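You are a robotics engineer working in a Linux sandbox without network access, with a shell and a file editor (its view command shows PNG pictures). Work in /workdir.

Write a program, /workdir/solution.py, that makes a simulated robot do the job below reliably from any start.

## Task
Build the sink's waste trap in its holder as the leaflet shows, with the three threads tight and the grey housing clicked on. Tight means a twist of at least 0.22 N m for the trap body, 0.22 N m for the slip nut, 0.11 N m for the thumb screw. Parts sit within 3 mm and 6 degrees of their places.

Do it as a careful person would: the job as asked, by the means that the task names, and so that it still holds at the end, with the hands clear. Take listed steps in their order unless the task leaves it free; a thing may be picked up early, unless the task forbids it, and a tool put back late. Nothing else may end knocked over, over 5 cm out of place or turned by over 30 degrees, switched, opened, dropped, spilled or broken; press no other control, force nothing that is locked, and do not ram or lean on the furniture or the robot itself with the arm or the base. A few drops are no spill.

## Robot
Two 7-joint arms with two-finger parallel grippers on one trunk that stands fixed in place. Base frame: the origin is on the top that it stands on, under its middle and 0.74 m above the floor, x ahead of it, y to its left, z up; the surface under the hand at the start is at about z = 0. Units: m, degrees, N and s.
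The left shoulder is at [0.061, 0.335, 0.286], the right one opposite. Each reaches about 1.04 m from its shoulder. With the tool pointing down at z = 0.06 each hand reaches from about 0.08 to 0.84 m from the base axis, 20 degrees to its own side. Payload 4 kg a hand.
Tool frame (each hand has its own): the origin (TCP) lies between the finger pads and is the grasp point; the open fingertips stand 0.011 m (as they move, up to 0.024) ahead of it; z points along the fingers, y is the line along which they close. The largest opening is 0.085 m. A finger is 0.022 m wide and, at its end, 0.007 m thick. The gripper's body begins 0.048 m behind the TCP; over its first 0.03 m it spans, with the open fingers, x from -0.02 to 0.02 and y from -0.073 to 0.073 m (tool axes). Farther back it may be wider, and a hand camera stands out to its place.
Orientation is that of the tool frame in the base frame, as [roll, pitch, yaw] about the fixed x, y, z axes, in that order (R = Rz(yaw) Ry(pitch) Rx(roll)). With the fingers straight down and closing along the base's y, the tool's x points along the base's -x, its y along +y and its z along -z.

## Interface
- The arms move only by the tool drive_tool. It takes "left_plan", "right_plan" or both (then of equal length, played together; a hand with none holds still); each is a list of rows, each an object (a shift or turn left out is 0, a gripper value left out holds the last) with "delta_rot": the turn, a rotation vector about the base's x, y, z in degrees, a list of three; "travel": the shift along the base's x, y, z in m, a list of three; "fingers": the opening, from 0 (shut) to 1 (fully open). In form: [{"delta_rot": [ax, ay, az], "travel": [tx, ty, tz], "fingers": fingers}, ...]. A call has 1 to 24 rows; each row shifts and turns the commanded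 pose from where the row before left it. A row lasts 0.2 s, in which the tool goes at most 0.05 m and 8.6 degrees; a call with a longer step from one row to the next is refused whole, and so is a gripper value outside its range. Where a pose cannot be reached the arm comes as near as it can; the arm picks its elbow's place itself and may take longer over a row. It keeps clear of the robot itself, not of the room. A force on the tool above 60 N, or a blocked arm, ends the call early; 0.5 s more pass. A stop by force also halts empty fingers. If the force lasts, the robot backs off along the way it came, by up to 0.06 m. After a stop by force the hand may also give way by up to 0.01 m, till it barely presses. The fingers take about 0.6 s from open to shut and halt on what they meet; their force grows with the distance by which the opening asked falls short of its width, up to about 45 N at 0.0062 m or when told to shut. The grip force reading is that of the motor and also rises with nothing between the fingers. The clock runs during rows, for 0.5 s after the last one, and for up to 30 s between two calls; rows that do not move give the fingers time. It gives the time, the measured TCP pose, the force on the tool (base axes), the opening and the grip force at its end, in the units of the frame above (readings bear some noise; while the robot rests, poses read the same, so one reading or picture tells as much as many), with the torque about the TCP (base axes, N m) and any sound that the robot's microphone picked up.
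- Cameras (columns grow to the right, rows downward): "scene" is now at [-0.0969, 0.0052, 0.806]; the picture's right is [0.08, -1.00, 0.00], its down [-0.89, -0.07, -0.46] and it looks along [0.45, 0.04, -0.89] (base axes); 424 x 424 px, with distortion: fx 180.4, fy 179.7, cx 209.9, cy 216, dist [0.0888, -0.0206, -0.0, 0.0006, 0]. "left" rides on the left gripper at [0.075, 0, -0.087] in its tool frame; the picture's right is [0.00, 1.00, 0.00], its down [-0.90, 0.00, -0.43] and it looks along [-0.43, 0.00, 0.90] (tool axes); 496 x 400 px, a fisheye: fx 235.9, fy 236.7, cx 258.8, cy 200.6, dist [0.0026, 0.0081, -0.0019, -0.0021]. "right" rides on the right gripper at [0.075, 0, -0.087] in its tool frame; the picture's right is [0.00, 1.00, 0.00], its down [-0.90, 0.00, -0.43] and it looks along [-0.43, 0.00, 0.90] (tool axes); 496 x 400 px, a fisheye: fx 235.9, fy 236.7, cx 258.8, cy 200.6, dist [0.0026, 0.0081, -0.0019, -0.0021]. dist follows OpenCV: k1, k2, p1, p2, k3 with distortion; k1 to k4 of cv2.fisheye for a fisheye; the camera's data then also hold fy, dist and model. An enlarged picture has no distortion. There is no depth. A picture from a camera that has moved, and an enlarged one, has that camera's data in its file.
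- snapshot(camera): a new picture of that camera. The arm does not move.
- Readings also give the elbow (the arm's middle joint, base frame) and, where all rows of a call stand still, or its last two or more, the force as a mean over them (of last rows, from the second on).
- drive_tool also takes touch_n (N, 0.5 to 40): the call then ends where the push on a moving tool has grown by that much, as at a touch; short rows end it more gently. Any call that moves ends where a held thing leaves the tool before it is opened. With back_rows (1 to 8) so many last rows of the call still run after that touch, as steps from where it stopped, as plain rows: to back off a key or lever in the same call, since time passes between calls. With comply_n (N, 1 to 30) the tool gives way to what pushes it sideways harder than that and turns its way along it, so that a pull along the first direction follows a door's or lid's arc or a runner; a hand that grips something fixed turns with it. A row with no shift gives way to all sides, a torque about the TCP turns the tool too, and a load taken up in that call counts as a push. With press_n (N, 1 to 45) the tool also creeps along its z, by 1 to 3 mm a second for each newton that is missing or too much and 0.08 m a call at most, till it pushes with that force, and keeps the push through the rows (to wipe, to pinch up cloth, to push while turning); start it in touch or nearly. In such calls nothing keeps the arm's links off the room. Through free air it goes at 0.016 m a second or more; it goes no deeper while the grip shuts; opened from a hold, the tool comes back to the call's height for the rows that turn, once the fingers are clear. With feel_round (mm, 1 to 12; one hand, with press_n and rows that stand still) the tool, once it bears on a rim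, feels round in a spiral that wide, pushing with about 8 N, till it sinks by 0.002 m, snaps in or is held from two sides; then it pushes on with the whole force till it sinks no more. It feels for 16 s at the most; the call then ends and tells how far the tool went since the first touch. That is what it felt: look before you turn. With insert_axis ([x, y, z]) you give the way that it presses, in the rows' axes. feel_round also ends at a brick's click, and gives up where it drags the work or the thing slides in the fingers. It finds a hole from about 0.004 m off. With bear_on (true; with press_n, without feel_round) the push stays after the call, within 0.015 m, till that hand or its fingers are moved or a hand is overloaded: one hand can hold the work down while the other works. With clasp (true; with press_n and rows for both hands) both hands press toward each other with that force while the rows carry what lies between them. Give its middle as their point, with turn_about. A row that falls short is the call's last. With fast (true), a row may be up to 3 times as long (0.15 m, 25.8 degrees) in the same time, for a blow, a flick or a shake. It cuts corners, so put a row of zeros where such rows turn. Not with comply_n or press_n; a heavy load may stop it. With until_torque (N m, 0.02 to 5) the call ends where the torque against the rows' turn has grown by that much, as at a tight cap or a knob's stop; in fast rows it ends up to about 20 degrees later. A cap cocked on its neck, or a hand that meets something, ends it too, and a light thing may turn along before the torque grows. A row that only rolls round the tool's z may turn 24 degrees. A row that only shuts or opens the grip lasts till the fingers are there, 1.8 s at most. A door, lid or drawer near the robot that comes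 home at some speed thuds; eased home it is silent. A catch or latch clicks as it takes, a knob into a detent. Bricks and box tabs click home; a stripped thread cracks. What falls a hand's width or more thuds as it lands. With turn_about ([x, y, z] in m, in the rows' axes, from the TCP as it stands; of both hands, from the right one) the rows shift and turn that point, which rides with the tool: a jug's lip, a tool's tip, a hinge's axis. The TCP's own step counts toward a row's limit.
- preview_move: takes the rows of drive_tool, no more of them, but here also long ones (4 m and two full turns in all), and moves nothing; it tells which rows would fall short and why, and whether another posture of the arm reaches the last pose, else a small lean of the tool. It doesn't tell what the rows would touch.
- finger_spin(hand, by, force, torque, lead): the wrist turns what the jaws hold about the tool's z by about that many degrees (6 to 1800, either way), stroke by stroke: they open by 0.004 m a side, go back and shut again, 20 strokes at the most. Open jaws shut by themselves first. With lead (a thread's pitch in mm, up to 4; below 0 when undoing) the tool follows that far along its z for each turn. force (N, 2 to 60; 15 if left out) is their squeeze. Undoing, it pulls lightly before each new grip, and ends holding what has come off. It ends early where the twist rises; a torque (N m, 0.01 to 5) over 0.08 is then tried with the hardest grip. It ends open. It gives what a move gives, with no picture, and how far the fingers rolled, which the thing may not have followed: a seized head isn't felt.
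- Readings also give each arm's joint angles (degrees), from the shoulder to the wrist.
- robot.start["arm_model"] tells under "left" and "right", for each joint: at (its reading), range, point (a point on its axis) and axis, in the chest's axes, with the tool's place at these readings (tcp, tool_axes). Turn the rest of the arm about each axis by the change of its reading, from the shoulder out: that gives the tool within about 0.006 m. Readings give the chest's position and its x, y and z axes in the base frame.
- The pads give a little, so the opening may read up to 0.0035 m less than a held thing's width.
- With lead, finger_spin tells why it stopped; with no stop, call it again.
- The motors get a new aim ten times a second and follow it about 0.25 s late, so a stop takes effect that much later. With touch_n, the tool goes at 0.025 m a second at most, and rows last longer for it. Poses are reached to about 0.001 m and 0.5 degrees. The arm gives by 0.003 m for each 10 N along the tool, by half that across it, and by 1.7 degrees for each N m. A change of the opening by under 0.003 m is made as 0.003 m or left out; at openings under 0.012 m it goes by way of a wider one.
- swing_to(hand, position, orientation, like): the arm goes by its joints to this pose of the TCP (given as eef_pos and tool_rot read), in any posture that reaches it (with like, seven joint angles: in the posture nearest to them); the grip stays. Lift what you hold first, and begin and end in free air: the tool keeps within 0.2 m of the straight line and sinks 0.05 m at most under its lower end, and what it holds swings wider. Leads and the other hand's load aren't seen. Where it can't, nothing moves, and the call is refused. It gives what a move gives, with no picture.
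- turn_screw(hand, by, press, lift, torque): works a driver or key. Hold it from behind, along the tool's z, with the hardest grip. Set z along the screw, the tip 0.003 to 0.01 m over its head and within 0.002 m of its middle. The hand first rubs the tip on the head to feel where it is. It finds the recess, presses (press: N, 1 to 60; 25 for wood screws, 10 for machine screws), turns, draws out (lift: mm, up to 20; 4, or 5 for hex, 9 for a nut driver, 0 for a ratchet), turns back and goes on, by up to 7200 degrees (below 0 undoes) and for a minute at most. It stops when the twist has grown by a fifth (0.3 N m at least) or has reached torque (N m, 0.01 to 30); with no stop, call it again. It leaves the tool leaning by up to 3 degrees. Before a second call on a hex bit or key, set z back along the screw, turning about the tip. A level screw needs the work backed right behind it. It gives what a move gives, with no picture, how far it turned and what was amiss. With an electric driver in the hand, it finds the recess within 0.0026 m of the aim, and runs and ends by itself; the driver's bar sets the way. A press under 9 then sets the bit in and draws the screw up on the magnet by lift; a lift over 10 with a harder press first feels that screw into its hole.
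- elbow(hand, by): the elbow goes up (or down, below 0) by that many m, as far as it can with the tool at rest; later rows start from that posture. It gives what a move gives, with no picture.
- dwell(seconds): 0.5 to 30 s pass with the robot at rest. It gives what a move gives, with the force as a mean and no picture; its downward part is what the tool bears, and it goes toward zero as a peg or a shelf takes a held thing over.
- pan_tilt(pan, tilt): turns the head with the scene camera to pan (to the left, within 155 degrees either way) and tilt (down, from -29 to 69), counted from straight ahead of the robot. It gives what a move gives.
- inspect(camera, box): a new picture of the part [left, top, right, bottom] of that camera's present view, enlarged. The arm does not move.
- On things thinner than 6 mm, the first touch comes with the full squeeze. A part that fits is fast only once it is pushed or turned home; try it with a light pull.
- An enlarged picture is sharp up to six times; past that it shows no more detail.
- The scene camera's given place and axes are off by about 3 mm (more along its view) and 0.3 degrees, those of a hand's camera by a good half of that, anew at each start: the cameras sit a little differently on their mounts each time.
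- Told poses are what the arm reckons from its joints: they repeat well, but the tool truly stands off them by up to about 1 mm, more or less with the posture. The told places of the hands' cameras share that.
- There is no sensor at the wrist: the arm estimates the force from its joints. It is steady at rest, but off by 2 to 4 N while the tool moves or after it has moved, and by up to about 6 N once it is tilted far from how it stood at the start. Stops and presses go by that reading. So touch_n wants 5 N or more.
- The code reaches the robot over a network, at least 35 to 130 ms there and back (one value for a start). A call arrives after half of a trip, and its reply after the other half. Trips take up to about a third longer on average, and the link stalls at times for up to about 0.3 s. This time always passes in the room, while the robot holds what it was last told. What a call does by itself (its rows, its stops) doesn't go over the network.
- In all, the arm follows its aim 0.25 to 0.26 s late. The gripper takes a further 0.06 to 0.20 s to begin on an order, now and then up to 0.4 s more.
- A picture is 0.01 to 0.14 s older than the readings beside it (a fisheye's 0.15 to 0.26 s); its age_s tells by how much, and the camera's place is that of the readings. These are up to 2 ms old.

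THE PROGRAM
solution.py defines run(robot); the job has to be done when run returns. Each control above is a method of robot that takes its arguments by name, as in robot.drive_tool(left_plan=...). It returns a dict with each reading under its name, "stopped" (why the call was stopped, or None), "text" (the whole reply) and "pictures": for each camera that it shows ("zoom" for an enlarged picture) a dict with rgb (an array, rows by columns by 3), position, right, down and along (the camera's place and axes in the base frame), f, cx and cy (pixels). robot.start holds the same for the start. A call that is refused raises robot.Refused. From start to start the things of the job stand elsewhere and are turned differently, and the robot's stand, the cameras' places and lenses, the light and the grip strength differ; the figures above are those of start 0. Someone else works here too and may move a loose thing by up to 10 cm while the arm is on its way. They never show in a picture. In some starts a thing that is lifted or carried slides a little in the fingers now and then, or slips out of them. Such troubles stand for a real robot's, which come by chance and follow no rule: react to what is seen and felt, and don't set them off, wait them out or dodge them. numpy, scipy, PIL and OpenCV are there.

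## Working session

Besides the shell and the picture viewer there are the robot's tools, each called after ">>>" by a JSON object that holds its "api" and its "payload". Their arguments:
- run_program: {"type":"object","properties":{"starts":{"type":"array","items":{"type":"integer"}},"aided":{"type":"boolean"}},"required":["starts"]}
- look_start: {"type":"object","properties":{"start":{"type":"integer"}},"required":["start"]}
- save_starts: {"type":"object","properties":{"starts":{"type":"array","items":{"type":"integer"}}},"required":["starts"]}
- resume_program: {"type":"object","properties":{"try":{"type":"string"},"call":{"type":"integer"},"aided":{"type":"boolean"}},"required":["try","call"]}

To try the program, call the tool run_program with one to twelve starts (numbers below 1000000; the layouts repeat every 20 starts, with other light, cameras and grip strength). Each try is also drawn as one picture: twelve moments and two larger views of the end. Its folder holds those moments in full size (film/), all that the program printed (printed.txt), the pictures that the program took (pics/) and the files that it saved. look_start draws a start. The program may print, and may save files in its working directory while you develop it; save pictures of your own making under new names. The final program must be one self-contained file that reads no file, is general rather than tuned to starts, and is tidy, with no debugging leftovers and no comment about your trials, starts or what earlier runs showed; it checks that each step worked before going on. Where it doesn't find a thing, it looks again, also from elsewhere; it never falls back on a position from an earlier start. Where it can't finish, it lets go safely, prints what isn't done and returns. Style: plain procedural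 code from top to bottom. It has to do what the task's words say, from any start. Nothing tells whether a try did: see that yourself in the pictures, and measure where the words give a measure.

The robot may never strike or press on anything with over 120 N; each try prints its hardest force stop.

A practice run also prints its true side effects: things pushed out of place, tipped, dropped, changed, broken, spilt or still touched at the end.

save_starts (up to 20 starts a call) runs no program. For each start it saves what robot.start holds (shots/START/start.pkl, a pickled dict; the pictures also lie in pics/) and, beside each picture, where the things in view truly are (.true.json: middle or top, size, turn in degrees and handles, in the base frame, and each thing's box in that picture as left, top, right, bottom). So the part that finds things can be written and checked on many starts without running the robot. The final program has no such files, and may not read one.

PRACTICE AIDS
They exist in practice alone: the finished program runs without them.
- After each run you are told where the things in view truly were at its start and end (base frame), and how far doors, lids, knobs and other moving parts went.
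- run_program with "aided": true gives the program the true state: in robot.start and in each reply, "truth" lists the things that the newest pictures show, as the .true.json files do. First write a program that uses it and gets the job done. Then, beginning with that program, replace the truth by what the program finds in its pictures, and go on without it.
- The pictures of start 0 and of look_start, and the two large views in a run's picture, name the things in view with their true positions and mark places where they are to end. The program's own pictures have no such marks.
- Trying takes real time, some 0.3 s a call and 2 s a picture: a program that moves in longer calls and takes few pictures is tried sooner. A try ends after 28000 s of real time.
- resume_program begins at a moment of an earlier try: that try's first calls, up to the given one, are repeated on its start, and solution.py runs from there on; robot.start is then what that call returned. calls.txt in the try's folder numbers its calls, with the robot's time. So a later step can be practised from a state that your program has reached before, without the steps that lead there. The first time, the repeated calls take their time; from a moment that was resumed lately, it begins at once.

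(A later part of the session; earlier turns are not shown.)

```bash
cd /workdir/dev; cat p7.py
```

```text
# ---------------------------------------------------------------- building

# Heights of each part's lower end above the table, in mm: where it first meets the trap, where it
# may be let go, the highest at which it counts as put in, and its seat; then the part that guides it.
STEPS = {'cup': (23, 15, 14, 12, 'holder'), 'seal': (74, 74.5, 68, 57.3, 'cup'),
         'tube': (74, 41, 39.5, 37, 'cup'), 'body': (74, 69.5, 69.5, 61, 'cup'),
         'pipe': (143, 101, 99.5, 97, 'body'), 'washer': (193, 193.5, 185, 143, 'pipe'),
         'nut': (193, 150, 149.5, 129, 'pipe'), 'housing': (193, 179, 178.5, 175, 'pipe'),
         'gasket': (221, 221.5, 220.5, 217.4, 'housing'), 'strainer': (222, 219, 215, 213, 'housing'),
         'screw': (216, 209, 208, 200, 'strainer')}
# Pitch in mm, and the twist to tighten to in N m: about twice the least that counts as tight.
THREADS = {'body': (2, 0.45), 'nut': (2, 0.42), 'screw': (1, 0.2)}
ATTEMPTS = 8


def step_of(name):
    *heights, guide = STEPS[name]
    return dict(zip(('meets', 'release', 'put', 'seat'), np.array(heights) * MM), guide=guide)


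def on_axis(height, axes=np.eye(3)):
    return frame(job['poses']['holder'][:3, 3] + height * Z, axes)


def near_axis(place, within):
    return 'holder' in job['poses'] and norm((place - job['poses']['holder'][:3, 3])[:2]) < within


def in_trap(name):
    return name in STEPS and name in job['poses'] and near_axis(job['poses'][name][:3, 3], 0.012)


def put_in(name):
    pose = job['poses'].get(name)
    return in_trap(name) and high_side(name, pose) < step_of(name)['put'] and (name in RINGS or pose[2, 2] > 0.99)


def poses_in_trap(name):
    """The poses that a part may have on the trap; a ring may also hang by one side."""
    step = step_of(name)
    centre = job['poses'][step['guide']][:3, 3] * [1, 1, 0]
    heights = np.arange(step['seat'] - 2 * MM, step['meets'] + 6 * MM, 3 * MM)
    if name == 'body':
        return [frame(centre + z * Z, about_z(yaw)) for z in heights[::2] for yaw in range(0, 360, 15)]
    hanging = [turn(about_z(yaw)[:, 1], 17) for yaw in range(0, 360, 30)] * (name in RINGS)
    sag = radius_of(name) * np.sin(np.radians(17))
    return ([frame(centre + z * Z) for z in heights]
            + [frame(centre + (step['meets'] - sag) * Z - 2 * MM * axes[:, 2] * [1, 1, 0], axes) for axes in hanging])


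def look_in_trap(hand, name):
    """Measures a part on the trap, at whatever height it sits; if it is not there, its place is forgotten."""
    def possible(pose):
        offset = pose[:3, 3] - seat[:3, 3]
        return offset[2] > -2.5 * MM and norm(offset[:2]) < 3.5 * MM + 0.25 * radius_of(name) * norm(pose[:2, 2])

    white_on_white = job['poses'].pop(name, None) is not None and name in ('body', 'nut')
    starts, others = poses_in_trap(name), [(n, job['poses'][n]) for n in job['built']]
    seat = frame([*job['poses'][step_of(name)['guide']][:2, 3], step_of(name)['seat']])
    job['last_seen'][name] = seat[:3, 3]
    view = close_up(hand, *[(name, start) for start in starts[::3] + starts[-1:]], margin=5 * MM)
    starts = [start for start in starts if has_colour(view, name, start, others)] or [seat]
    shifts = np.vstack([lattice(X, Y, 2.3 * MM, 0.75 * MM) + z * MM * Z for z in (-1, 0, 1)])
    freedoms = slides(X, Y, Z) + (tilts(X, Y) if name in RINGS else tilts(Z) if name == 'body' else [])
    quality, pose = best_fit(view, name, starts, shifts, lambda *_: freedoms, others, possible)
    if not good_fit(name, quality + 0.22 * white_on_white):
        raise Setback(f'the {name} is not to be seen on the trap')
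    job['poses'][name] = pose
    return pose


def stand_over_trap(name):
    """Takes an empty hand to where it can see this part on the trap."""
    top = step_of(name)['meets'] + height_of(name)
    tools = [on_axis(top + lift, downward(yaw)) for lift in (0.06, 0.1) for yaw in range(0, 360, 45)]
    hand = visit(sorted(HANDS, key=lambda h: norm((tool_of(h) - tools[0])[:3, 3])), tools)
    if not hand:
        raise Setback('no hand can get over the trap')
    return hand


def line_up(grip):
    """Brings a held part to just above the trap, by a picture that shows both."""
    hand, name = grip['hand'], grip['name']
    meets, put = step_of(name)['meets'], step_of(name)['put']
    guide = step_of(name)['guide']
    top = max(job['poses'][n][2, 3] + height_of(n) for n in ['holder', *job['built']])
    if name == 'body':
        yaws = heading(job['poses']['holder'][:3, 0]) - 71.5 + np.array([0, *np.outer(range(30, 180, 30), (1, -1)).ravel()])
    else:
        yaws = heading((tool_of(hand) @ grip['held'])[:3, 0]) + wrap(np.arange(0, 360, 30))
    low = meets if name in RINGS else put
    rise = top + 0.025 - low
    room, target, joints = put_down_option(grip, [on_axis(low, about_z(yaw)) for yaw in yaws],
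                                           obstacles('holder', *job['built']), rise, 0.012)
    if room < 1.5 * MM:
        raise Setback('there is no room for the hand at the trap')
    travel(hand, joints, shifted(target, rise * Z) @ inverse(grip['held']))
    pose = fit_held(close_up(hand, (name, tool_of(hand) @ grip['held']), margin=0.014), grip)
    place = job['poses'][guide][:2, 3]
    for gap in (0.012, 0.012, 0.012):
        tool = stood_upright(pose, [*place, meets + gap]) @ inverse(grip['held'])
        if creep(hand, shifted(tool, (tool_of(hand)[2, 3] - tool[2, 3]) * Z)) or creep(hand, tool):
            raise Setback(f'the {name} touched something on its way in')
        drive(hand, [{}] * 3)
        view = close_up(hand, (name, tool_of(hand) @ grip['held']), (guide, job['poses'][guide]), margin=3 * MM)
        before = grip['held']
        pose = fit_held(view, grip)
        others = [(name, pose), *[(n, job['poses'][n]) for n in job['built'] if n != guide]]
        quality, seen = refine(view, guide, job['poses'][guide], slides(X, Y), others, view['boxes'], 1.5)
        if quality > 0.35 and near_axis(seen[:3, 3], 4 * MM):
            place = seen[:2, 3]
        if norm((before - grip['held'])[:3] * [0.03, 0.03, 0.03, 1]) < 2 * MM:
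            break
    settle(hand, stood_upright(pose, [*place, meets + 4 * MM]) @ inverse(grip['held']), step=0.004)


def height_held(grip):
    return (tool_of(grip['hand']) @ grip['held'])[2, 3]


def lower(grip, height):
    """Lowers a held part straight down until it touches or is at this height."""
    hand = grip['hand']
    creep(hand, shifted(tool_of(hand), (height - height_held(grip)) * Z), touch=6, step=2 * MM)
    return height_held(grip)


def find_hexagon(grip):
    """Turns the cup on the holder's rim under a light push until its foot drops in."""
    hand = grip['hand']
    way = -np.sign(joints_of(hand)[6]) * -SIDE[hand] or 1
    for _ in range(10):
        if height_held(grip) < step_of('cup')['meets'] - 2.2 * MM:
            return
        foot = (tool_of(hand) @ grip['held'])[:3, 3] - tool_of(hand)[:3, 3]
        drive(hand, [{'delta_rot': [0, 0, 1.4 * way]}] * 5, press_n=7, insert_axis=[0, 0, -1], turn_about=foot.tolist())


def set_in(grip):
    """Puts a held part on the trap, as far as it goes by itself, and lets go of it."""
    hand, name, step = grip['hand'], grip['name'], step_of(grip['name'])
    line_up(grip)
    if name in RINGS:
        tips = placed(tool_of(hand), gripper_balls(grip['width']))
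        fall = min((tips[:, 2] - tips[:, 3]).min() - step['release'], height_held(grip) - step['meets'] + 2 * MM)
        creep(hand, shifted(tool_of(hand), -fall * Z), touch=6, step=MM)
    elif lower(grip, step['seat'] - 2 * MM) > step['release']:
        if name == 'cup':
            find_hexagon(grip)
        else:
            feel_for_hole(hand)
        if lower(grip, step['seat'] - 2 * MM) > step['release']:
            raise Setback(f'the {name} does not go in')
    let_go(hand, 0.05)
    look_in_trap(hand, name)


def grip_in_trap(name, hands=HANDS):
    """Brings open fingers around a part on the trap, from straight above; gives the grip."""
    posts = obstacles(name, 'holder', *job['built'])
    grips = grip_options(name, job['poses'][name], (0,), posts, hands)
    if not grips:
        raise Setback(f'no hand can get at the {name} on the trap')
    near = [grip for grip in grips if norm(tool_of(grip['hand'])[:3, 3] - job['poses'][name][:3, 3]) < 0.25]
    grip = max(near or grips, key=lambda g: min(g['room'], 0.012) - 3e-5 * abs(g['joints'][6]))
    reach_in(grip['hand'], approach(grip))
    return grip


def hold_housing():
    """One hand takes the housing from the side, so that it does not turn with the screw."""
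    options = []
    balls, posts = gripper_balls(0.068), obstacles(*ORDER[ORDER.index('pipe'):])
    for hand in HANDS:
        for yaw in range(0, 360, 10):
            tool = pinch(job['poses']['housing'][:3, 3] + 5 * MM * Z, 0.04, downward(yaw, 89))
            outside = shifted(tool, -0.08 * tool[:3, 2])
            room, joints = posture(hand, [outside, tool], balls, posts)
            options.append((room - 0.005 * abs(tool[0, 2]), hand, joints, outside, tool))
    room, hand, joints, outside, tool = max(options, key=lambda option: option[0])
    if room < 0:
        raise Setback('no hand can hold the housing')
    prepare_fingers(hand, 0.068)
    travel(hand, joints, outside)
    job['steadying'] = hand
    pose = job['poses']['housing']
    view = close_up(hand, ('housing', pose))
    quality, seen = refine(view, 'housing', pose, slides(X, Y), neighbours('housing', pose), view['boxes'], 1.5)
    tool = shifted(tool, (seen - pose)[:3, 3] * (quality > 0.35))
    if creep(hand, tool, touch=10) > 3 * MM:
        raise Setback('something is in the way beside the housing')
    settle(hand, tool)
    set_fingers(hand, 0.03)
    if abs(width_of(hand) - 0.039) > 4 * MM:
        raise Setback('the fingers did not get hold of the housing')


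def release_housing():
    hand = job['steadying']
    set_fingers(hand, 0.068)
    tool = tool_of(hand)
    inside = 0.08 + (tool[:3, 3] - job['poses']['housing'][:3, 3]) @ tool[:3, 2]
    move(hand, shifted(tool, -max(inside, 0) * tool[:3, 2]), 0.012)
    job['steadying'] = None


def tighten(name):
    """Spins a threaded part down until the twist says that it is tight, and checks its height."""
    pitch, torque = THREADS[name]
    if name == 'screw':
        hold_housing()
    grip = grip_in_trap(name, [hand for hand in HANDS if hand != job['steadying']])
    hand, centre, tight = grip['hand'], tool_of(grip['hand'])[:2, 3], 0
    set_fingers(hand, grip['width'] - 5 * MM)
    if abs(width_of(hand) - grip['width']) > 3.5 * MM:
        del job['poses'][name]
        raise Setback(f'the fingers did not get hold of the {name}')
    lowest = tool_of(hand)[2, 3] - job['poses'][name][2, 3] + step_of(name)['seat']
    for _ in range(9):
        reply = act('finger_spin', hand=hand, by=90 if tight else 720, force=20, torque=torque, lead=pitch)
        tool = tool_of(hand)
        if reply['stopped'] and 'torque asked' not in reply['stopped']:
            raise Setback(f"the {name} could not be turned: {reply['stopped']}")
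        tight = tight + 1 if reply['stopped'] else 0
        if tight == 2:
            break
        settle(hand, frame([*centre, max(tool[2, 3], lowest)], aligning(tool[:3, 2], -Z) @ tool[:3, :3]))
    set_fingers(hand, opening_for(grip['width']))
    move(hand, backed(tool_of(hand), 0.06), 0.012, rest=3)
    height = look_in_trap(hand, name)[2, 3]
    if job['steadying']:
        park(hand)
        release_housing()
    if tight < 2 or height > step_of(name)['seat'] + 2.5 * MM:
        raise Setback(f'the {name} is not tight yet')


def click_housing():
    """Pushes the housing down on the pipe with the shut fingers on its hub, until it is heard to click."""
    hand, heard = stand_over_trap('housing'), None
    hub = apply(look_in_trap(hand, 'housing'), SOLIDS['housing'][1]['corners'][:, 1].max() * Z)
    tool = frame(hub + tip_reach(0) * Z, tool_of(hand)[:3, :3])
    set_fingers(hand, 0)
    settle(hand, shifted(tool, 0.025 * Z), MM)
    if creep(hand, shifted(tool, -3 * MM * Z), touch=6, step=2 * MM) > 7 * MM:
        raise Setback('something is in the way over the housing')
    for push in (15, 22, 30, 38):
        heard = heard or drive(hand, [{}] * 6, press_n=push, insert_axis=[0, 0, -1]).get('heard')
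    settle(hand, shifted(tool, 0.07 * Z), 3 * MM)
    set_fingers(hand, 0.07)
    height = look_in_trap(hand, 'housing')[2, 3]
    job['pushes'] += 1
    if height > step_of('housing')['seat'] + 2 * MM or not (heard or job['pushes'] > 1):
        raise Setback('the housing has not clicked on')


def clear_site(names):
    """Moves the loose parts that the growing trap would shut in."""
    for name in names:
        if name in job['poses'] and not job['load'] and name not in job['cleared'] and shut_in(name):
            regrip(name)
        job['cleared'].add(name)


def install(name):
    if name in ('cup', 'body'):
        clear_site(['body'] if name == 'cup' else ORDER[ORDER.index('pipe'):])
    locate(name)
    if not put_in(name):
        set_in(fetch(name))
    if not put_in(name):
        raise Setback(f'the {name} sits too high')
    if name in THREADS:
        tighten(name)
    elif name == 'housing':
        click_housing()
    if name in RINGS:
        job['poses'][name] = frame([*job['poses'][step_of(name)['guide']][:2, 3], step_of(name)['seat']])
    job['built'].append(name)


def persist(step, *arguments):
    """Does a step, and after each setback backs off and tries again."""
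    for attempt in range(ATTEMPTS):
        job['setbacks'] = attempt
        try:
            step(*arguments)
            return True
        except Setback as trouble:
            print(f'Setback: {trouble}.')
            withdraw()
    return False


def begin(robot):
    job.update(robot=robot, now=robot.start, mount={camera: np.eye(4) for camera in (*HANDS, 'scene')}, lens={},
               poses={}, clutter=np.zeros((0, 5)), bystanders=np.zeros((0, 5)), rail=np.zeros((0, 5)), load={}, steadying=None, built=[],
               handled=set(), cleared=set(), doubts=[], last_seen={}, pushes=0,
               setbacks=0, chance=np.random.default_rng(0))
    for hand in HANDS:
        lens = job['lens'][hand] = view_of(robot.start['pictures'][hand], hand)
        lens['on_tool'] = inverse(tool_of(hand)) @ lens['told']
        tone = tones(lens['rgb']).reshape(-1, 3)
        lens['table'] = np.median(tone[(tone[:, 1] > 0.03) & (tone[:, 2] > 0.12)], 0)


def clear_the_view():
    """Draws both hands back from over the work and swings them aside."""
    rows = [{'travel': [-0.03, 0, 0.03]}] * 3
    act('drive_tool', left_plan=rows, right_plan=rows)
    for hand in HANDS:
        swing_along(hand, PARKED)


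def leave_off():
    """Puts down what is still held and takes the hands aside."""
    for hand in list(job['load']):
        put_down(hand)
    for hand in HANDS:
        park(hand)


def set_down_here():
    """Lowers what is still held until it bears on something, and lets go of it there."""
    for hand in list(job['load']):
        tool = tool_of(hand)
        creep(hand, shifted(tool, -tool[2, 3] * Z), touch=6)
        let_go(hand)


def run(robot):
    begin(robot)
    if persist(clear_the_view) and persist(get_bearings):
        for name in ORDER:
            if not persist(install, name):
                break
    if not persist(leave_off):
        persist(set_down_here)
    left = [name for name in ORDER if name not in job['built']]
    print('Not done: ' + ', '.join(left) + '.' if left else 'The trap is built, tight and clicked on.')
```

```bash
cd /workdir/dev; cat p1.py p2.py
```

```text
"""Builds the waste trap in its holder, in the order of the leaflet.

Every part is a solid of revolution whose edges are fitted to the pictures: first in the
head camera, then from straight above in a hand camera, and again while it is held.
Lengths are in m and angles in degrees; the parts' profiles are in mm.
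"""
import warnings
from contextlib import suppress

import cv2
import numpy as np
from scipy import ndimage
from scipy.spatial.transform import Rotation

HANDS = ('left', 'right')
SIDE = {'left': 1, 'right': -1}
X, Y, Z = np.eye(3)
MM = 0.001

job = {}
warnings.filterwarnings('ignore', message='Gimbal lock')


class Setback(Exception):
    """A move or a step did not come off."""


# ---------------------------------------------------------------- poses

def turn(axis, degrees=1.0):
    return Rotation.from_rotvec(np.asarray(axis, float) * degrees, degrees=True).as_matrix()


def unit(v):
    return v / (np.linalg.norm(v, axis=-1, keepdims=True) + 1e-12)


def norm(v):
    return float(np.linalg.norm(v))


def wrap(angle, period=360.0):
    return (angle + period / 2) % period - period / 2


def heading(v):
    return float(np.degrees(np.arctan2(v[1], v[0])))


def angle_between(a, b):
    return float(np.degrees(np.arccos(np.clip(unit(a) @ unit(b), -1, 1))))


def frame(position=(0, 0, 0), axes=np.eye(3)):
    pose = np.eye(4)
    pose[:3, :3], pose[:3, 3] = axes, position
    return pose


def apply(pose, points):
    return np.asarray(points) @ pose[:3, :3].T + pose[:3, 3]


def shifted(pose, shift):
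    return frame(pose[:3, 3] + shift, pose[:3, :3])


def inverse(pose):
    return frame(-pose[:3, :3].T @ pose[:3, 3], pose[:3, :3].T)


def aligning(a, b):
    """The smallest turn that takes direction a to direction b."""
    return turn(unit(np.cross(a, b)), angle_between(a, b))


def downward(yaw, pitch=0.0):
    """Tool axes with the fingers down, leaning by pitch to the camera's side."""
    return turn(Z, yaw) @ turn(Y, -pitch) @ np.diag([-1.0, 1.0, -1.0])


# ---------------------------------------------------------------- the robot's body

UPPER_ARM, FOREARM, WRIST = 0.4208, 0.3143, 0.3096
JOINT_LIMITS = np.array([168, 120, 168, 143, 168, 112, 166])
CAMERA_MOUNT = np.array([0.075, 0.0, -0.087])


def shoulder(hand):
    return np.array([0.06, 0.33 * SIDE[hand], 0.2857])


def joint_signs(hand):
    s = SIDE[hand]
    return np.array([-s, 1, s, 1, s, 1, s])


def about_z(degrees):
    c, s = np.cos(np.radians(degrees)), np.sin(np.radians(degrees))
    return np.array([[c, -s, 0], [s, c, 0], [0, 0, 1]])


def about_y(degrees):
    c, s = np.cos(np.radians(degrees)), np.sin(np.radians(degrees))
    return np.array([[c, 0, s], [0, 1, 0], [-s, 0, c]])


def forward(hand, joints):
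    """Elbow, wrist and tool pose at these joint angles."""
    a = joints * joint_signs(hand)
    upper = about_z(a[0]) @ about_y(a[1]) @ about_z(a[2])
    lower = upper @ about_y(a[3])
    axes = lower @ about_z(a[4]) @ about_y(a[5]) @ about_z(a[6] + 180)
    elbow = shoulder(hand) + UPPER_ARM * upper[:, 2]
    wrist = elbow + FOREARM * lower[:, 2]
    return elbow, wrist, frame(wrist + WRIST * axes[:, 2], axes)


def ball_joint(axes):
    """Both sets of z-y-z angles that give these axes."""
    first = heading(axes[:, 2])
    bend = angle_between(axes[:, 2], Z)
    last = heading((about_y(-bend) @ about_z(-first) @ axes)[:, 0])
    return np.array([first, bend, last]), wrap(np.array([first + 180, -bend, last + 180]))


def solve_arm(hand, pose, swivel=0.0, near=None):
    """Joint angles for a tool pose, the elbow swivelled from straight up; None if out of reach."""
    reach = pose[:3, 3] - WRIST * pose[:3, 2] - shoulder(hand)
    cosine = (reach @ reach - UPPER_ARM ** 2 - FOREARM ** 2) / (2 * UPPER_ARM * FOREARM)
    if not -1 < cosine < 0.96:
        return None
    bend = np.degrees(np.arccos(cosine))
    lead = heading([UPPER_ARM + FOREARM * cosine, FOREARM * np.sqrt(1 - cosine ** 2)])
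    upper = about_z(heading(reach)) @ about_y(angle_between(reach, Z) - lead)
    if swivel:
        upper = turn(unit(reach), swivel) @ upper
    rest = (upper @ about_y(bend)).T @ pose[:3, :3] @ about_z(180)
    near = np.zeros(7) if near is None else near
    options = [np.r_[a, bend, ball_joint(rest)[0]] * joint_signs(hand) for a in ball_joint(upper)]
    options = [q for q in options if (np.abs(q) < JOINT_LIMITS).all()]
    weights = np.array([0.5, 1, 2, 1, 2, 1, 0.5])
    return min(options, key=lambda q: weights @ np.abs(q - near), default=None)


def tip_reach(width):
    """How far the fingertips stand ahead of the TCP at this opening."""
    return 0.011 + 0.93 * (np.sqrt(0.05715 ** 2 - (width / 2 - 0.005) ** 2) - 0.043)


def gripper_balls(width):
    """The gripper with its cameras as balls (x, y, z, radius) in the tool's frame."""
    tip, half = tip_reach(width), width / 2
    balls = [(0, 0, -z, 0.039) for z in (0.125, 0.15, 0.175)]
    balls += [(0, y, -z, 0.021) for y in (-0.02, 0, 0.02) for z in (0.071, 0.09)]
    balls += [(0.082, 0, -0.099, 0.019), (0.055, 0, -0.112, 0.010)]
    balls += [(-0.040, y, -z, 0.016) for y in (-0.007, 0.007) for z in (0.094, 0.11)]
    balls += [(0.062, y, -0.15, 0.021) for y in (-0.028, 0, 0.028)]
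    for s in (-1, 1):
        for x in (-0.0075, 0, 0.0075):
            balls += [(x, s * (half + 0.004), tip - 0.004, 0.004)]
        for x in (-0.0045, 0.0045):
            balls += [(x, s * (half + 0.007), tip - z, 0.007) for z in (0.013, 0.023, 0.033)]
        knuckle = np.array([0, s * (half + 0.021), tip - 0.052, 0.013])
        hinge = np.array([0, s * 0.058, -0.068 - 0.2 * width, 0.013])
        balls += [knuckle + (hinge - knuckle) * k for k in (0, 0.33, 0.67, 1)]
        balls += [(0, s * (half + 0.006), tip - 0.048, 0.010)]
    return np.array(balls, float)


def placed(pose, balls):
    return np.c_[apply(pose, balls[:, :3]), balls[:, 3]]


def rod(a, b, radius):
    count = int(norm(np.subtract(b, a)) / (0.7 * radius)) + 2
    return np.c_[np.linspace(a, b, count), np.full(count, radius)]


def arm_balls(hand, joints):
    elbow, wrist, tool = forward(hand, joints)
    start = shoulder(hand) + 0.3 * (elbow - shoulder(hand))
    return np.vstack([rod(start, elbow, 0.062), rod(elbow, wrist, 0.055),
                      rod(wrist, apply(tool, [0, 0, -0.2]), 0.045)])


def fixed_posts():
    """The arms' bases and the head's pole as upright cylinders (x, y, radius, bottom, top)."""
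    posts = [(0.06, y, 0.048, 0, 0.34) for y in (0.33, -0.33)]
    posts += [(0, 0, 0.052, 0, 0.046), (0, 0, 0.04, 0, 0.15)]
    posts += [(0.061, y, 0.015, 0.089, 0.108) for y in (-0.016, 0, 0.016)]
    posts += [(x, 0, 0.031, 0.089, 0.108) for x in (0.04, -0.05, -0.09)]
    posts += [(0.025 - 0.2 * z, 0, 0.036, z - 0.05, z + 0.05) for z in np.arange(0.16, 0.7, 0.1)]
    return np.array(posts + [(-0.11, 0, 0.07, 0.7, 0.92)])


def gap_to_posts(balls, posts):
    low, high = balls[:, :3].min(0) - 0.1, balls[:, :3].max(0) + 0.1
    reach = posts[:, 2:3]
    posts = posts[((posts[:, :2] + reach > low[:2]) & (posts[:, :2] - reach < high[:2])).all(1) & (posts[:, 4] > low[2])]
    if not len(posts):
        return 0.04
    side = np.hypot(balls[:, :1] - posts[:, 0], balls[:, 1:2] - posts[:, 1]) - posts[:, 2]
    over = np.maximum(balls[:, 2:3] - posts[:, 4], posts[:, 3] - balls[:, 2:3])
    apart = np.hypot(np.maximum(side, 0), np.maximum(over, 0)) + np.minimum(np.maximum(side, over), 0)
    return float((apart - balls[:, 3:4]).min())


def gap_to_balls(a, b):
    return float((np.linalg.norm(a[:, None, :3] - b[:, :3], axis=2) - a[:, 3:4] - b[:, 3]).min())


def other(hand):
    return HANDS[hand == 'left']


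def body_balls(hand):
    """One arm with its gripper as it stands."""
    return np.vstack([arm_balls(hand, joints_of(hand)),
                      placed(tool_of(hand), gripper_balls(width_of(hand)))])


def arm_gap(hand, joints, tool_balls, posts, idle):
    """The room that a posture leaves to the things, the table, the idle arm and its own upper arm."""
    arm = arm_balls(hand, joints)
    elbow, _, tool = forward(hand, joints)
    ends = placed(tool, tool_balls)
    own = SIDE[hand] * posts[:, 1] == 0.33
    bulky = np.vstack([arm, ends[tool_balls[:, 2] < -0.06]])
    return min(gap_to_posts(ends, posts), gap_to_posts(arm, posts[~own]) - 0.005,
               gap_to_posts(arm[len(arm) // 2:], posts[own]) - 0.005,
               gap_to_balls(bulky, idle) - 0.02, (bulky[:, 2] - bulky[:, 3]).min(),
               gap_to_balls(ends, rod(shoulder(hand), elbow, 0.06)) - 0.005)


# ---------------------------------------------------------------- readings and moves

def act(name, **arguments):
    try:
        reply = getattr(job['robot'], name)(**arguments)
    except job['robot'].Refused as reason:
        raise Setback(f'{name} was refused: {reason}')
    job['now'] = {**job['now'], **reply}
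    return reply


def tool_of(hand):
    now = job['now']
    axes = Rotation.from_euler('xyz', now[hand + '_tool_rot'], degrees=True).as_matrix()
    return frame(now[hand + '_eef_pos'], axes)


def joints_of(hand):
    return np.array(job['now'][hand + '_joint angles'], float)


def width_of(hand):
    return job['now'][hand + '_gripper_width']


def force_on(hand):
    return np.array(job['now'][hand + '_wrist_force'])


def drive(hand, rows, **options):
    return act('drive_tool', **{hand + '_plan': rows}, **options)


def move(hand, pose, step=0.03, rest=0, **options):
    """Goes to a pose in a straight line; gives the reason if it was stopped."""
    now = tool_of(hand)
    shift = pose[:3, 3] - now[:3, 3]
    twist = Rotation.from_matrix(pose[:3, :3] @ now[:3, :3].T).as_rotvec(degrees=True)
    count = int(max(norm(shift) / step, norm(twist) / 7)) + 1
    rows = [{'travel': (shift / count).tolist(), 'delta_rot': (twist / count).tolist()}] * count
    rows += [{'travel': [0, 0, 0]}] * rest
    for first in range(0, len(rows), 24):
        stopped = drive(hand, rows[first:first + 24], **options)['stopped']
        if stopped:
            return stopped
    return None


def settle(hand, pose, within=0.35 * MM, step=0.02):
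    """Goes to a pose in free air and corrects until the reading agrees."""
    free = force_on(hand)
    for _ in range(5):
        now = tool_of(hand)
        error = pose[:3, 3] - now[:3, 3]
        if norm(error * [1, 1, 0.5]) < within and norm(pose[:3, :3] - now[:3, :3]) < 0.01:
            return
        aim = shifted(pose, -0.3 * error) if norm(error) < 1.5 * MM else pose
        stopped = move(hand, aim, step, rest=3)
        if stopped:
            raise Setback(f'the hand was stopped: {stopped}')
        if norm(force_on(hand) - free) > 7:
            break
    if norm(pose[:3, 3] - tool_of(hand)[:3, 3]) > 3 * MM:
        raise Setback('the hand did not get to its place')


def set_fingers(hand, width):
    drive(hand, [{'fingers': float(np.clip(width / 0.085, 0, 1))}])


def swing(hand, joints, pose=None):
    """Goes to a posture by the joints; gives whether the robot took the order."""
    pose = forward(hand, joints)[2] if pose is None else pose
    angles = Rotation.from_matrix(pose[:3, :3]).as_euler('xyz', degrees=True)
    try:
        reply = act('swing_to', hand=hand, position=pose[:3, 3].tolist(),
                    orientation=angles.tolist(), like=joints.tolist())
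    except Setback:
        return False
    if reply['stopped']:
        raise Setback(f"the arm was stopped: {reply['stopped']}")
    return True

# ---------------------------------------------------------------- pictures

def view_of(picture, camera):
    """A picture with its camera's pose, corrected by what is known of the mount."""
    told = frame(picture['position'], np.array([picture[k] for k in ('right', 'down', 'along')], float).T)
    told[:3, :3] = Rotation.from_matrix(told[:3, :3]).as_matrix()
    return {'told': told, 'pose': told @ job['mount'][camera], 'camera': camera,
            'f': np.array([picture['f'], picture.get('fy', picture['f'])], float),
            'middle': np.array([picture['cx'], picture['cy']], float),
            'model': picture.get('model'), 'dist': picture.get('dist'),
            'rgb': np.asarray(picture['rgb'], np.float32)}


def project(view, points):
    local = (points - view['pose'][:3, 3]) @ view['pose'][:3, :3]
    flat, depth, k = local[..., :2], local[..., 2:], view['dist']
    if view['model'] == 'fisheye':
        spread = np.linalg.norm(flat, axis=-1, keepdims=True) + 1e-12
        a = np.arctan2(spread, depth)
        flat = flat / spread * a * (1 + k[0] * a ** 2 + k[1] * a ** 4 + k[2] * a ** 6 + k[3] * a ** 8)
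    else:
        flat = flat / np.maximum(depth, 1e-3)
        if k is not None:
            r2 = np.minimum((flat ** 2).sum(-1, keepdims=True), 3.0)
            flat = flat * (1 + k[0] * r2 + k[1] * r2 ** 2)
    return view['middle'] + view['f'] * flat


def in_picture(view, pixels, margin=2):
    height, width = view['rgb'].shape[:2]
    return ((pixels >= margin) & (pixels < (width - 1 - margin, height - 1 - margin))).all(-1)


def sample(image, pixels):
    flat = pixels.reshape(-1, 2).astype(np.float32)
    padded = np.resize(flat, (len(flat) // 1000 + 1, 1000, 2))
    values = cv2.remap(image, padded, None, cv2.INTER_LINEAR, borderMode=cv2.BORDER_REPLICATE)
    return values.reshape(-1, *image.shape[2:])[:len(flat)].reshape(*pixels.shape[:-1], *image.shape[2:])


def pixels_per_mm(view, point):
    return view['f'][0] * MM / max(0.02, (point - view['pose'][:3, 3]) @ view['pose'][:3, 2])


def snapshot(camera):
    return view_of(act('snapshot', camera=camera)['pictures'][camera], camera)


def enlarge(camera, points, wide=None):
    """An enlarged picture that holds these points."""
    if wide is None:
        wide = job['lens'][camera]
        wide = dict(wide, pose=tool_of(camera) @ wide['on_tool'] @ job['mount'][camera])
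    pixels = project(wide, np.asarray(points))
    size = np.array(wide['rgb'].shape[1::-1])
    half = min(max(np.ptp(pixels, axis=0).max() / 2, size[0] / 12), size.min() / 2 - 1)
    middle = np.clip((pixels.min(0) + pixels.max(0)) / 2, half, size - 1 - half)
    box = [int(round(v)) for v in (*(middle - half), *(middle + half))]
    return view_of(act('inspect', camera=camera, box=box)['pictures']['zoom'], camera)


def around(point, radius):
    return np.asarray(point) + radius * np.vstack([np.eye(3), -np.eye(3)])


# ---------------------------------------------------------------- edges of the parts

def solid(profile, faint=(), pose=np.eye(4)):
    """A solid of revolution from its (radius, height) corners, counter-clockwise, in mm."""
    corners = np.array(profile, float)
    cells = np.zeros((int(corners[:, 1].max() * 5) + 4, int(corners[:, 0].max() * 5) + 4), np.uint8)
    cv2.fillPoly(cells, [np.round(corners * 5).astype(np.int32)], 1, offset=(0, 1))
    cells = cv2.erode(cells, cv2.getStructuringElement(cv2.MORPH_CROSS, (5, 5)))
    rims = [c * MM for i, c in enumerate(corners) if i not in faint and c[0] > 0]
    return {'corners': corners * MM, 'cells': cells.astype(bool), 'rims': rims, 'pose': pose}


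def within_solid(body, points):
    column = (np.hypot(points[..., 0], points[..., 1]) * 5000 + 0.5).astype(int)
    row = (points[..., 2] * 5000 + 1.5).astype(int)
    rows, columns = body['cells'].shape
    return body['cells'][np.clip(row, 0, rows - 1), np.minimum(column, columns - 1)]


def ring_points(radius, height, count):
    a = np.arange(count) * 2 * np.pi / count
    return (np.c_[radius * np.cos(a), radius * np.sin(a), np.full(count, height)],
            np.c_[-np.sin(a), np.cos(a), np.zeros(count)])


def line_points(a, b, spacing):
    count = int(norm(b - a) / spacing) + 1
    share = (np.arange(count)[:, None] + 0.5) / count
    return a + share * (b - a), np.tile(unit(b - a), (count, 1))


def solid_edges(body, eye, spacing):
    """Points and directions along a solid's rims and along its outline as seen from eye."""
    edges = [ring_points(r, z, int(2 * np.pi * r / spacing) + 6) for r, z in body['rims']]
    for (r0, z0), (r1, z1) in zip(body['corners'], np.roll(body['corners'], -1, 0)):
        if z1 - z0 < 2 * MM or min(r0, r1) == 0:
            continue
        cosine = (r0 + (r0 - r1) / (z1 - z0) * (z0 - eye[2])) / (norm(eye[:2]) + 1e-9)
        if abs(cosine) < 0.95:
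            for side in (-1, 1):
                out = about_z(heading(eye) + side * np.degrees(np.arccos(cosine)))[:, 0]
                edges.append(line_points(r0 * out + z0 * Z, r1 * out + z1 * Z, spacing / 1.5))
    return edges


def finger_boxes(hand):
    """The fingers as boxes (pose, half sizes) that hide things from the cameras."""
    tool, half = tool_of(hand), width_of(hand) / 2
    tip = tip_reach(2 * half)
    boxes = [((0, s * (half + 0.007), tip - 0.022), (0.0112, 0.0072, 0.02)) for s in (-1, 1)]
    boxes += [((0, s * (half + 0.014), tip - 0.06), (0.014, 0.015, 0.018)) for s in (-1, 1)]
    boxes += [((0, 0, -0.07), (0.022, 0.05, 0.022))]
    return [(tool @ frame(middle), np.array(size)) for middle, size in boxes]


def unhidden(points, eye, things, boxes):
    """Which points can be seen from eye past these (name, pose) things and boxes."""
    seen = np.ones(len(points), bool)
    steps = np.r_[0.6:6:0.6, 6:110:1.5] * MM
    rays = points[:, None] + unit(eye - points)[:, None] * steps[:, None]
    for name, pose in things:
        for body in SOLIDS[name]:
            seen &= ~within_solid(body, apply(inverse(pose @ body['pose']), rays)).any(1)
    for pose, size in boxes:
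        start, end = apply(inverse(pose), points), apply(inverse(pose), eye)
        way = end - start + 1e-9
        near, far = (-size - start) / way, (size - start) / way
        enter, leave = np.minimum(near, far).max(1), np.maximum(near, far).min(1)
        seen &= ~((enter < leave) & (leave > 0) & (enter < 1))
    return seen


def visible_edges(view, name, pose, others=(), boxes=(), spacing=1.5 * MM):
    """The part's edges that the view shows, as points and directions in the part's frame."""
    eye = view['pose'][:3, 3]
    points, ways = [], []
    for body in SOLIDS[name]:
        for p, w in solid_edges(body, apply(inverse(pose @ body['pose']), eye), spacing):
            points.append(apply(body['pose'], p))
            ways.append(w @ body['pose'][:3, :3].T)
    for a, b in STRAIGHT_EDGES.get(name, ()):
        p, w = line_points(a, b, spacing)
        points.append(p)
        ways.append(w)
    points, ways = np.vstack(points), np.vstack(ways)
    world = apply(pose, points)
    seen = in_picture(view, project(view, world))
    seen[seen] = unhidden(world[seen], eye, [(name, pose), *others], boxes)
    return points[seen], ways[seen]


def edge_normals(view, pose, points, ways):
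    pixels = project(view, apply(pose, points))
    along = unit(project(view, apply(pose, points + 0.1 * MM * ways)) - pixels)
    return pixels, np.c_[-along[:, 1], along[:, 0]]


def gradients(view, blur):
    """Products of the picture's colour gradients, in units of their usual size."""
    blur = round(max(blur, 0.8) * 3) / 3
    if blur not in view:
        image = cv2.GaussianBlur(np.sqrt(view['rgb'] + 8), (0, 0), blur)
        gx, gy = cv2.Scharr(image, cv2.CV_32F, 1, 0), cv2.Scharr(image, cv2.CV_32F, 0, 1)
        products = np.dstack([(gx * gx).sum(2), (gx * gy).sum(2), (gy * gy).sum(2)])
        usual = np.percentile(products[::3, ::3, 0] + products[::3, ::3, 2], 40)
        view[blur] = products / np.float32(usual + (0.35 / blur) ** 2)
    return view[blur]


def edge_strength(products, pixels, normals):
    """How much more the picture changes across the given edges than along them."""
    xx, xy, yy = np.moveaxis(sample(products, pixels), -1, 0)
    nx, ny = normals[..., 0], normals[..., 1]
    across = np.maximum(xx * nx * nx + 2 * xy * nx * ny + yy * ny * ny, 0)
    return np.maximum(np.sqrt(across) - 1.5 * np.sqrt(np.maximum(xx + yy - across, 0)), 0)


def best_shift(view, name, pose, shifts, blur, others=(), boxes=()):
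    """The shifted pose whose edges match the picture best, and that match from 0 to 1."""
    points, ways = visible_edges(view, name, pose, others, boxes, 3 * MM)
    if len(points) < 12:
        return 0.0, pose
    normals = edge_normals(view, pose, points, ways)[1]
    products = gradients(view, blur * pixels_per_mm(view, pose[:3, 3]))
    pixels = project(view, apply(pose, points) + shifts[:, None])
    strength = edge_strength(products, pixels, normals) * in_picture(view, pixels)
    scores = (strength / (strength + 5)).mean(1)
    return float(scores.max()), shifted(pose, shifts[scores.argmax()])


def lattice(first, second, reach, step):
    """Shifts along two directions, up to reach."""
    a, b = np.meshgrid(*[np.arange(-int(reach / step), int(reach / step) + 1) * step] * 2)
    inside = np.hypot(a, b) <= reach * 1.05
    return a[inside][:, None] * first + b[inside][:, None] * second


def edge_peaks(view, pixels, normals, span, scale):
    """Along each normal, the offsets in pixels at which the picture has an edge, with weights."""
    offsets = np.arange(-span, span + 0.1, 0.5)
    along = np.c_[normals[:, 1], -normals[:, 0]]
    products = gradients(view, 0.12 * scale)
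    lines = pixels[:, None] + offsets[:, None] * normals[:, None]
    strength = np.mean([edge_strength(products, lines + s * scale * along[:, None], normals[:, None])
                        for s in (-0.4, 0, 0.4)], 0) * in_picture(view, lines)
    before, here, after = strength[:, :-2], strength[:, 1:-1], strength[:, 2:]
    peak = (here > before) & (here >= after) & (here > 1.2)
    exact = offsets[1:-1] + 0.25 * (after - before) / np.maximum(2 * here - before - after, 1e-6)
    weights = peak * here ** 2 / (here ** 2 + 25)
    best = np.argsort(-weights, axis=1)[:, :8]
    return np.take_along_axis(exact * peak, best, 1), np.take_along_axis(weights, best, 1)


def nudged(pose, change, pivot):
    """A pose shifted by change[:3] and turned by change[3:] about pivot."""
    axes = turn(change[3:])
    return frame(pivot + axes @ (pose[:3, 3] - pivot) + change[:3], axes @ pose[:3, :3])


def solve_edges(rates, offsets, weights, widths, stiffness):
    """The change of the unknowns that lays the edges on the peaks, from wide to narrow."""
    change = np.zeros(rates.shape[1])
    for width in np.repeat(widths, 6, 0):
        miss = offsets - (rates @ change)[:, None]
        share = weights * np.exp(-0.5 * (miss / width[..., None]) ** 2)
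        total = share.sum(1) + 1e-9
        trust = total / (total + 0.1) / width ** 2
        aim = (share * offsets).sum(1) / total
        change = np.linalg.solve(rates.T @ (rates * trust[:, None]) + stiffness, rates.T @ (trust * aim))
    return change, total / (total + 0.1)


def refine(view, name, pose, freedoms, others=(), boxes=(), slack=1.0):
    """Fits the pose to the edges along the given freedoms; gives the share that matched and the pose."""
    quality = 0.0
    for width in (slack, slack / 2.5, 0.25):
        points, ways = visible_edges(view, name, pose, others, boxes)
        if len(points) < 20:
            return 0.0, pose
        pivot = apply(pose, points.mean(0) * Z)
        scale = pixels_per_mm(view, pivot)
        pixels, normals = edge_normals(view, pose, points, ways)
        rates = np.array([((project(view, apply(nudged(pose, 0.1 * f, pivot), points)) - pixels)
                           * normals).sum(1) * 10 for f in freedoms]).T
        offsets, weights = edge_peaks(view, pixels, normals, max(3.0, (2.5 * width + 0.5) * scale), scale)
        widths = np.maximum(np.geomspace(width, max(width / 2.5, 0.18), 4) * scale, 0.6)
        change, matched = solve_edges(rates, offsets, weights, widths, 0.5 * np.eye(len(freedoms)))
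        pose, quality = nudged(pose, change @ np.array(freedoms), pivot), float(matched.mean())
    return quality, pose


def slides(*directions):
    return [np.r_[d * MM, 0, 0, 0] for d in directions]


def tilts(*axes):
    return [np.r_[0, 0, 0, a * 2.0] for a in axes]
```

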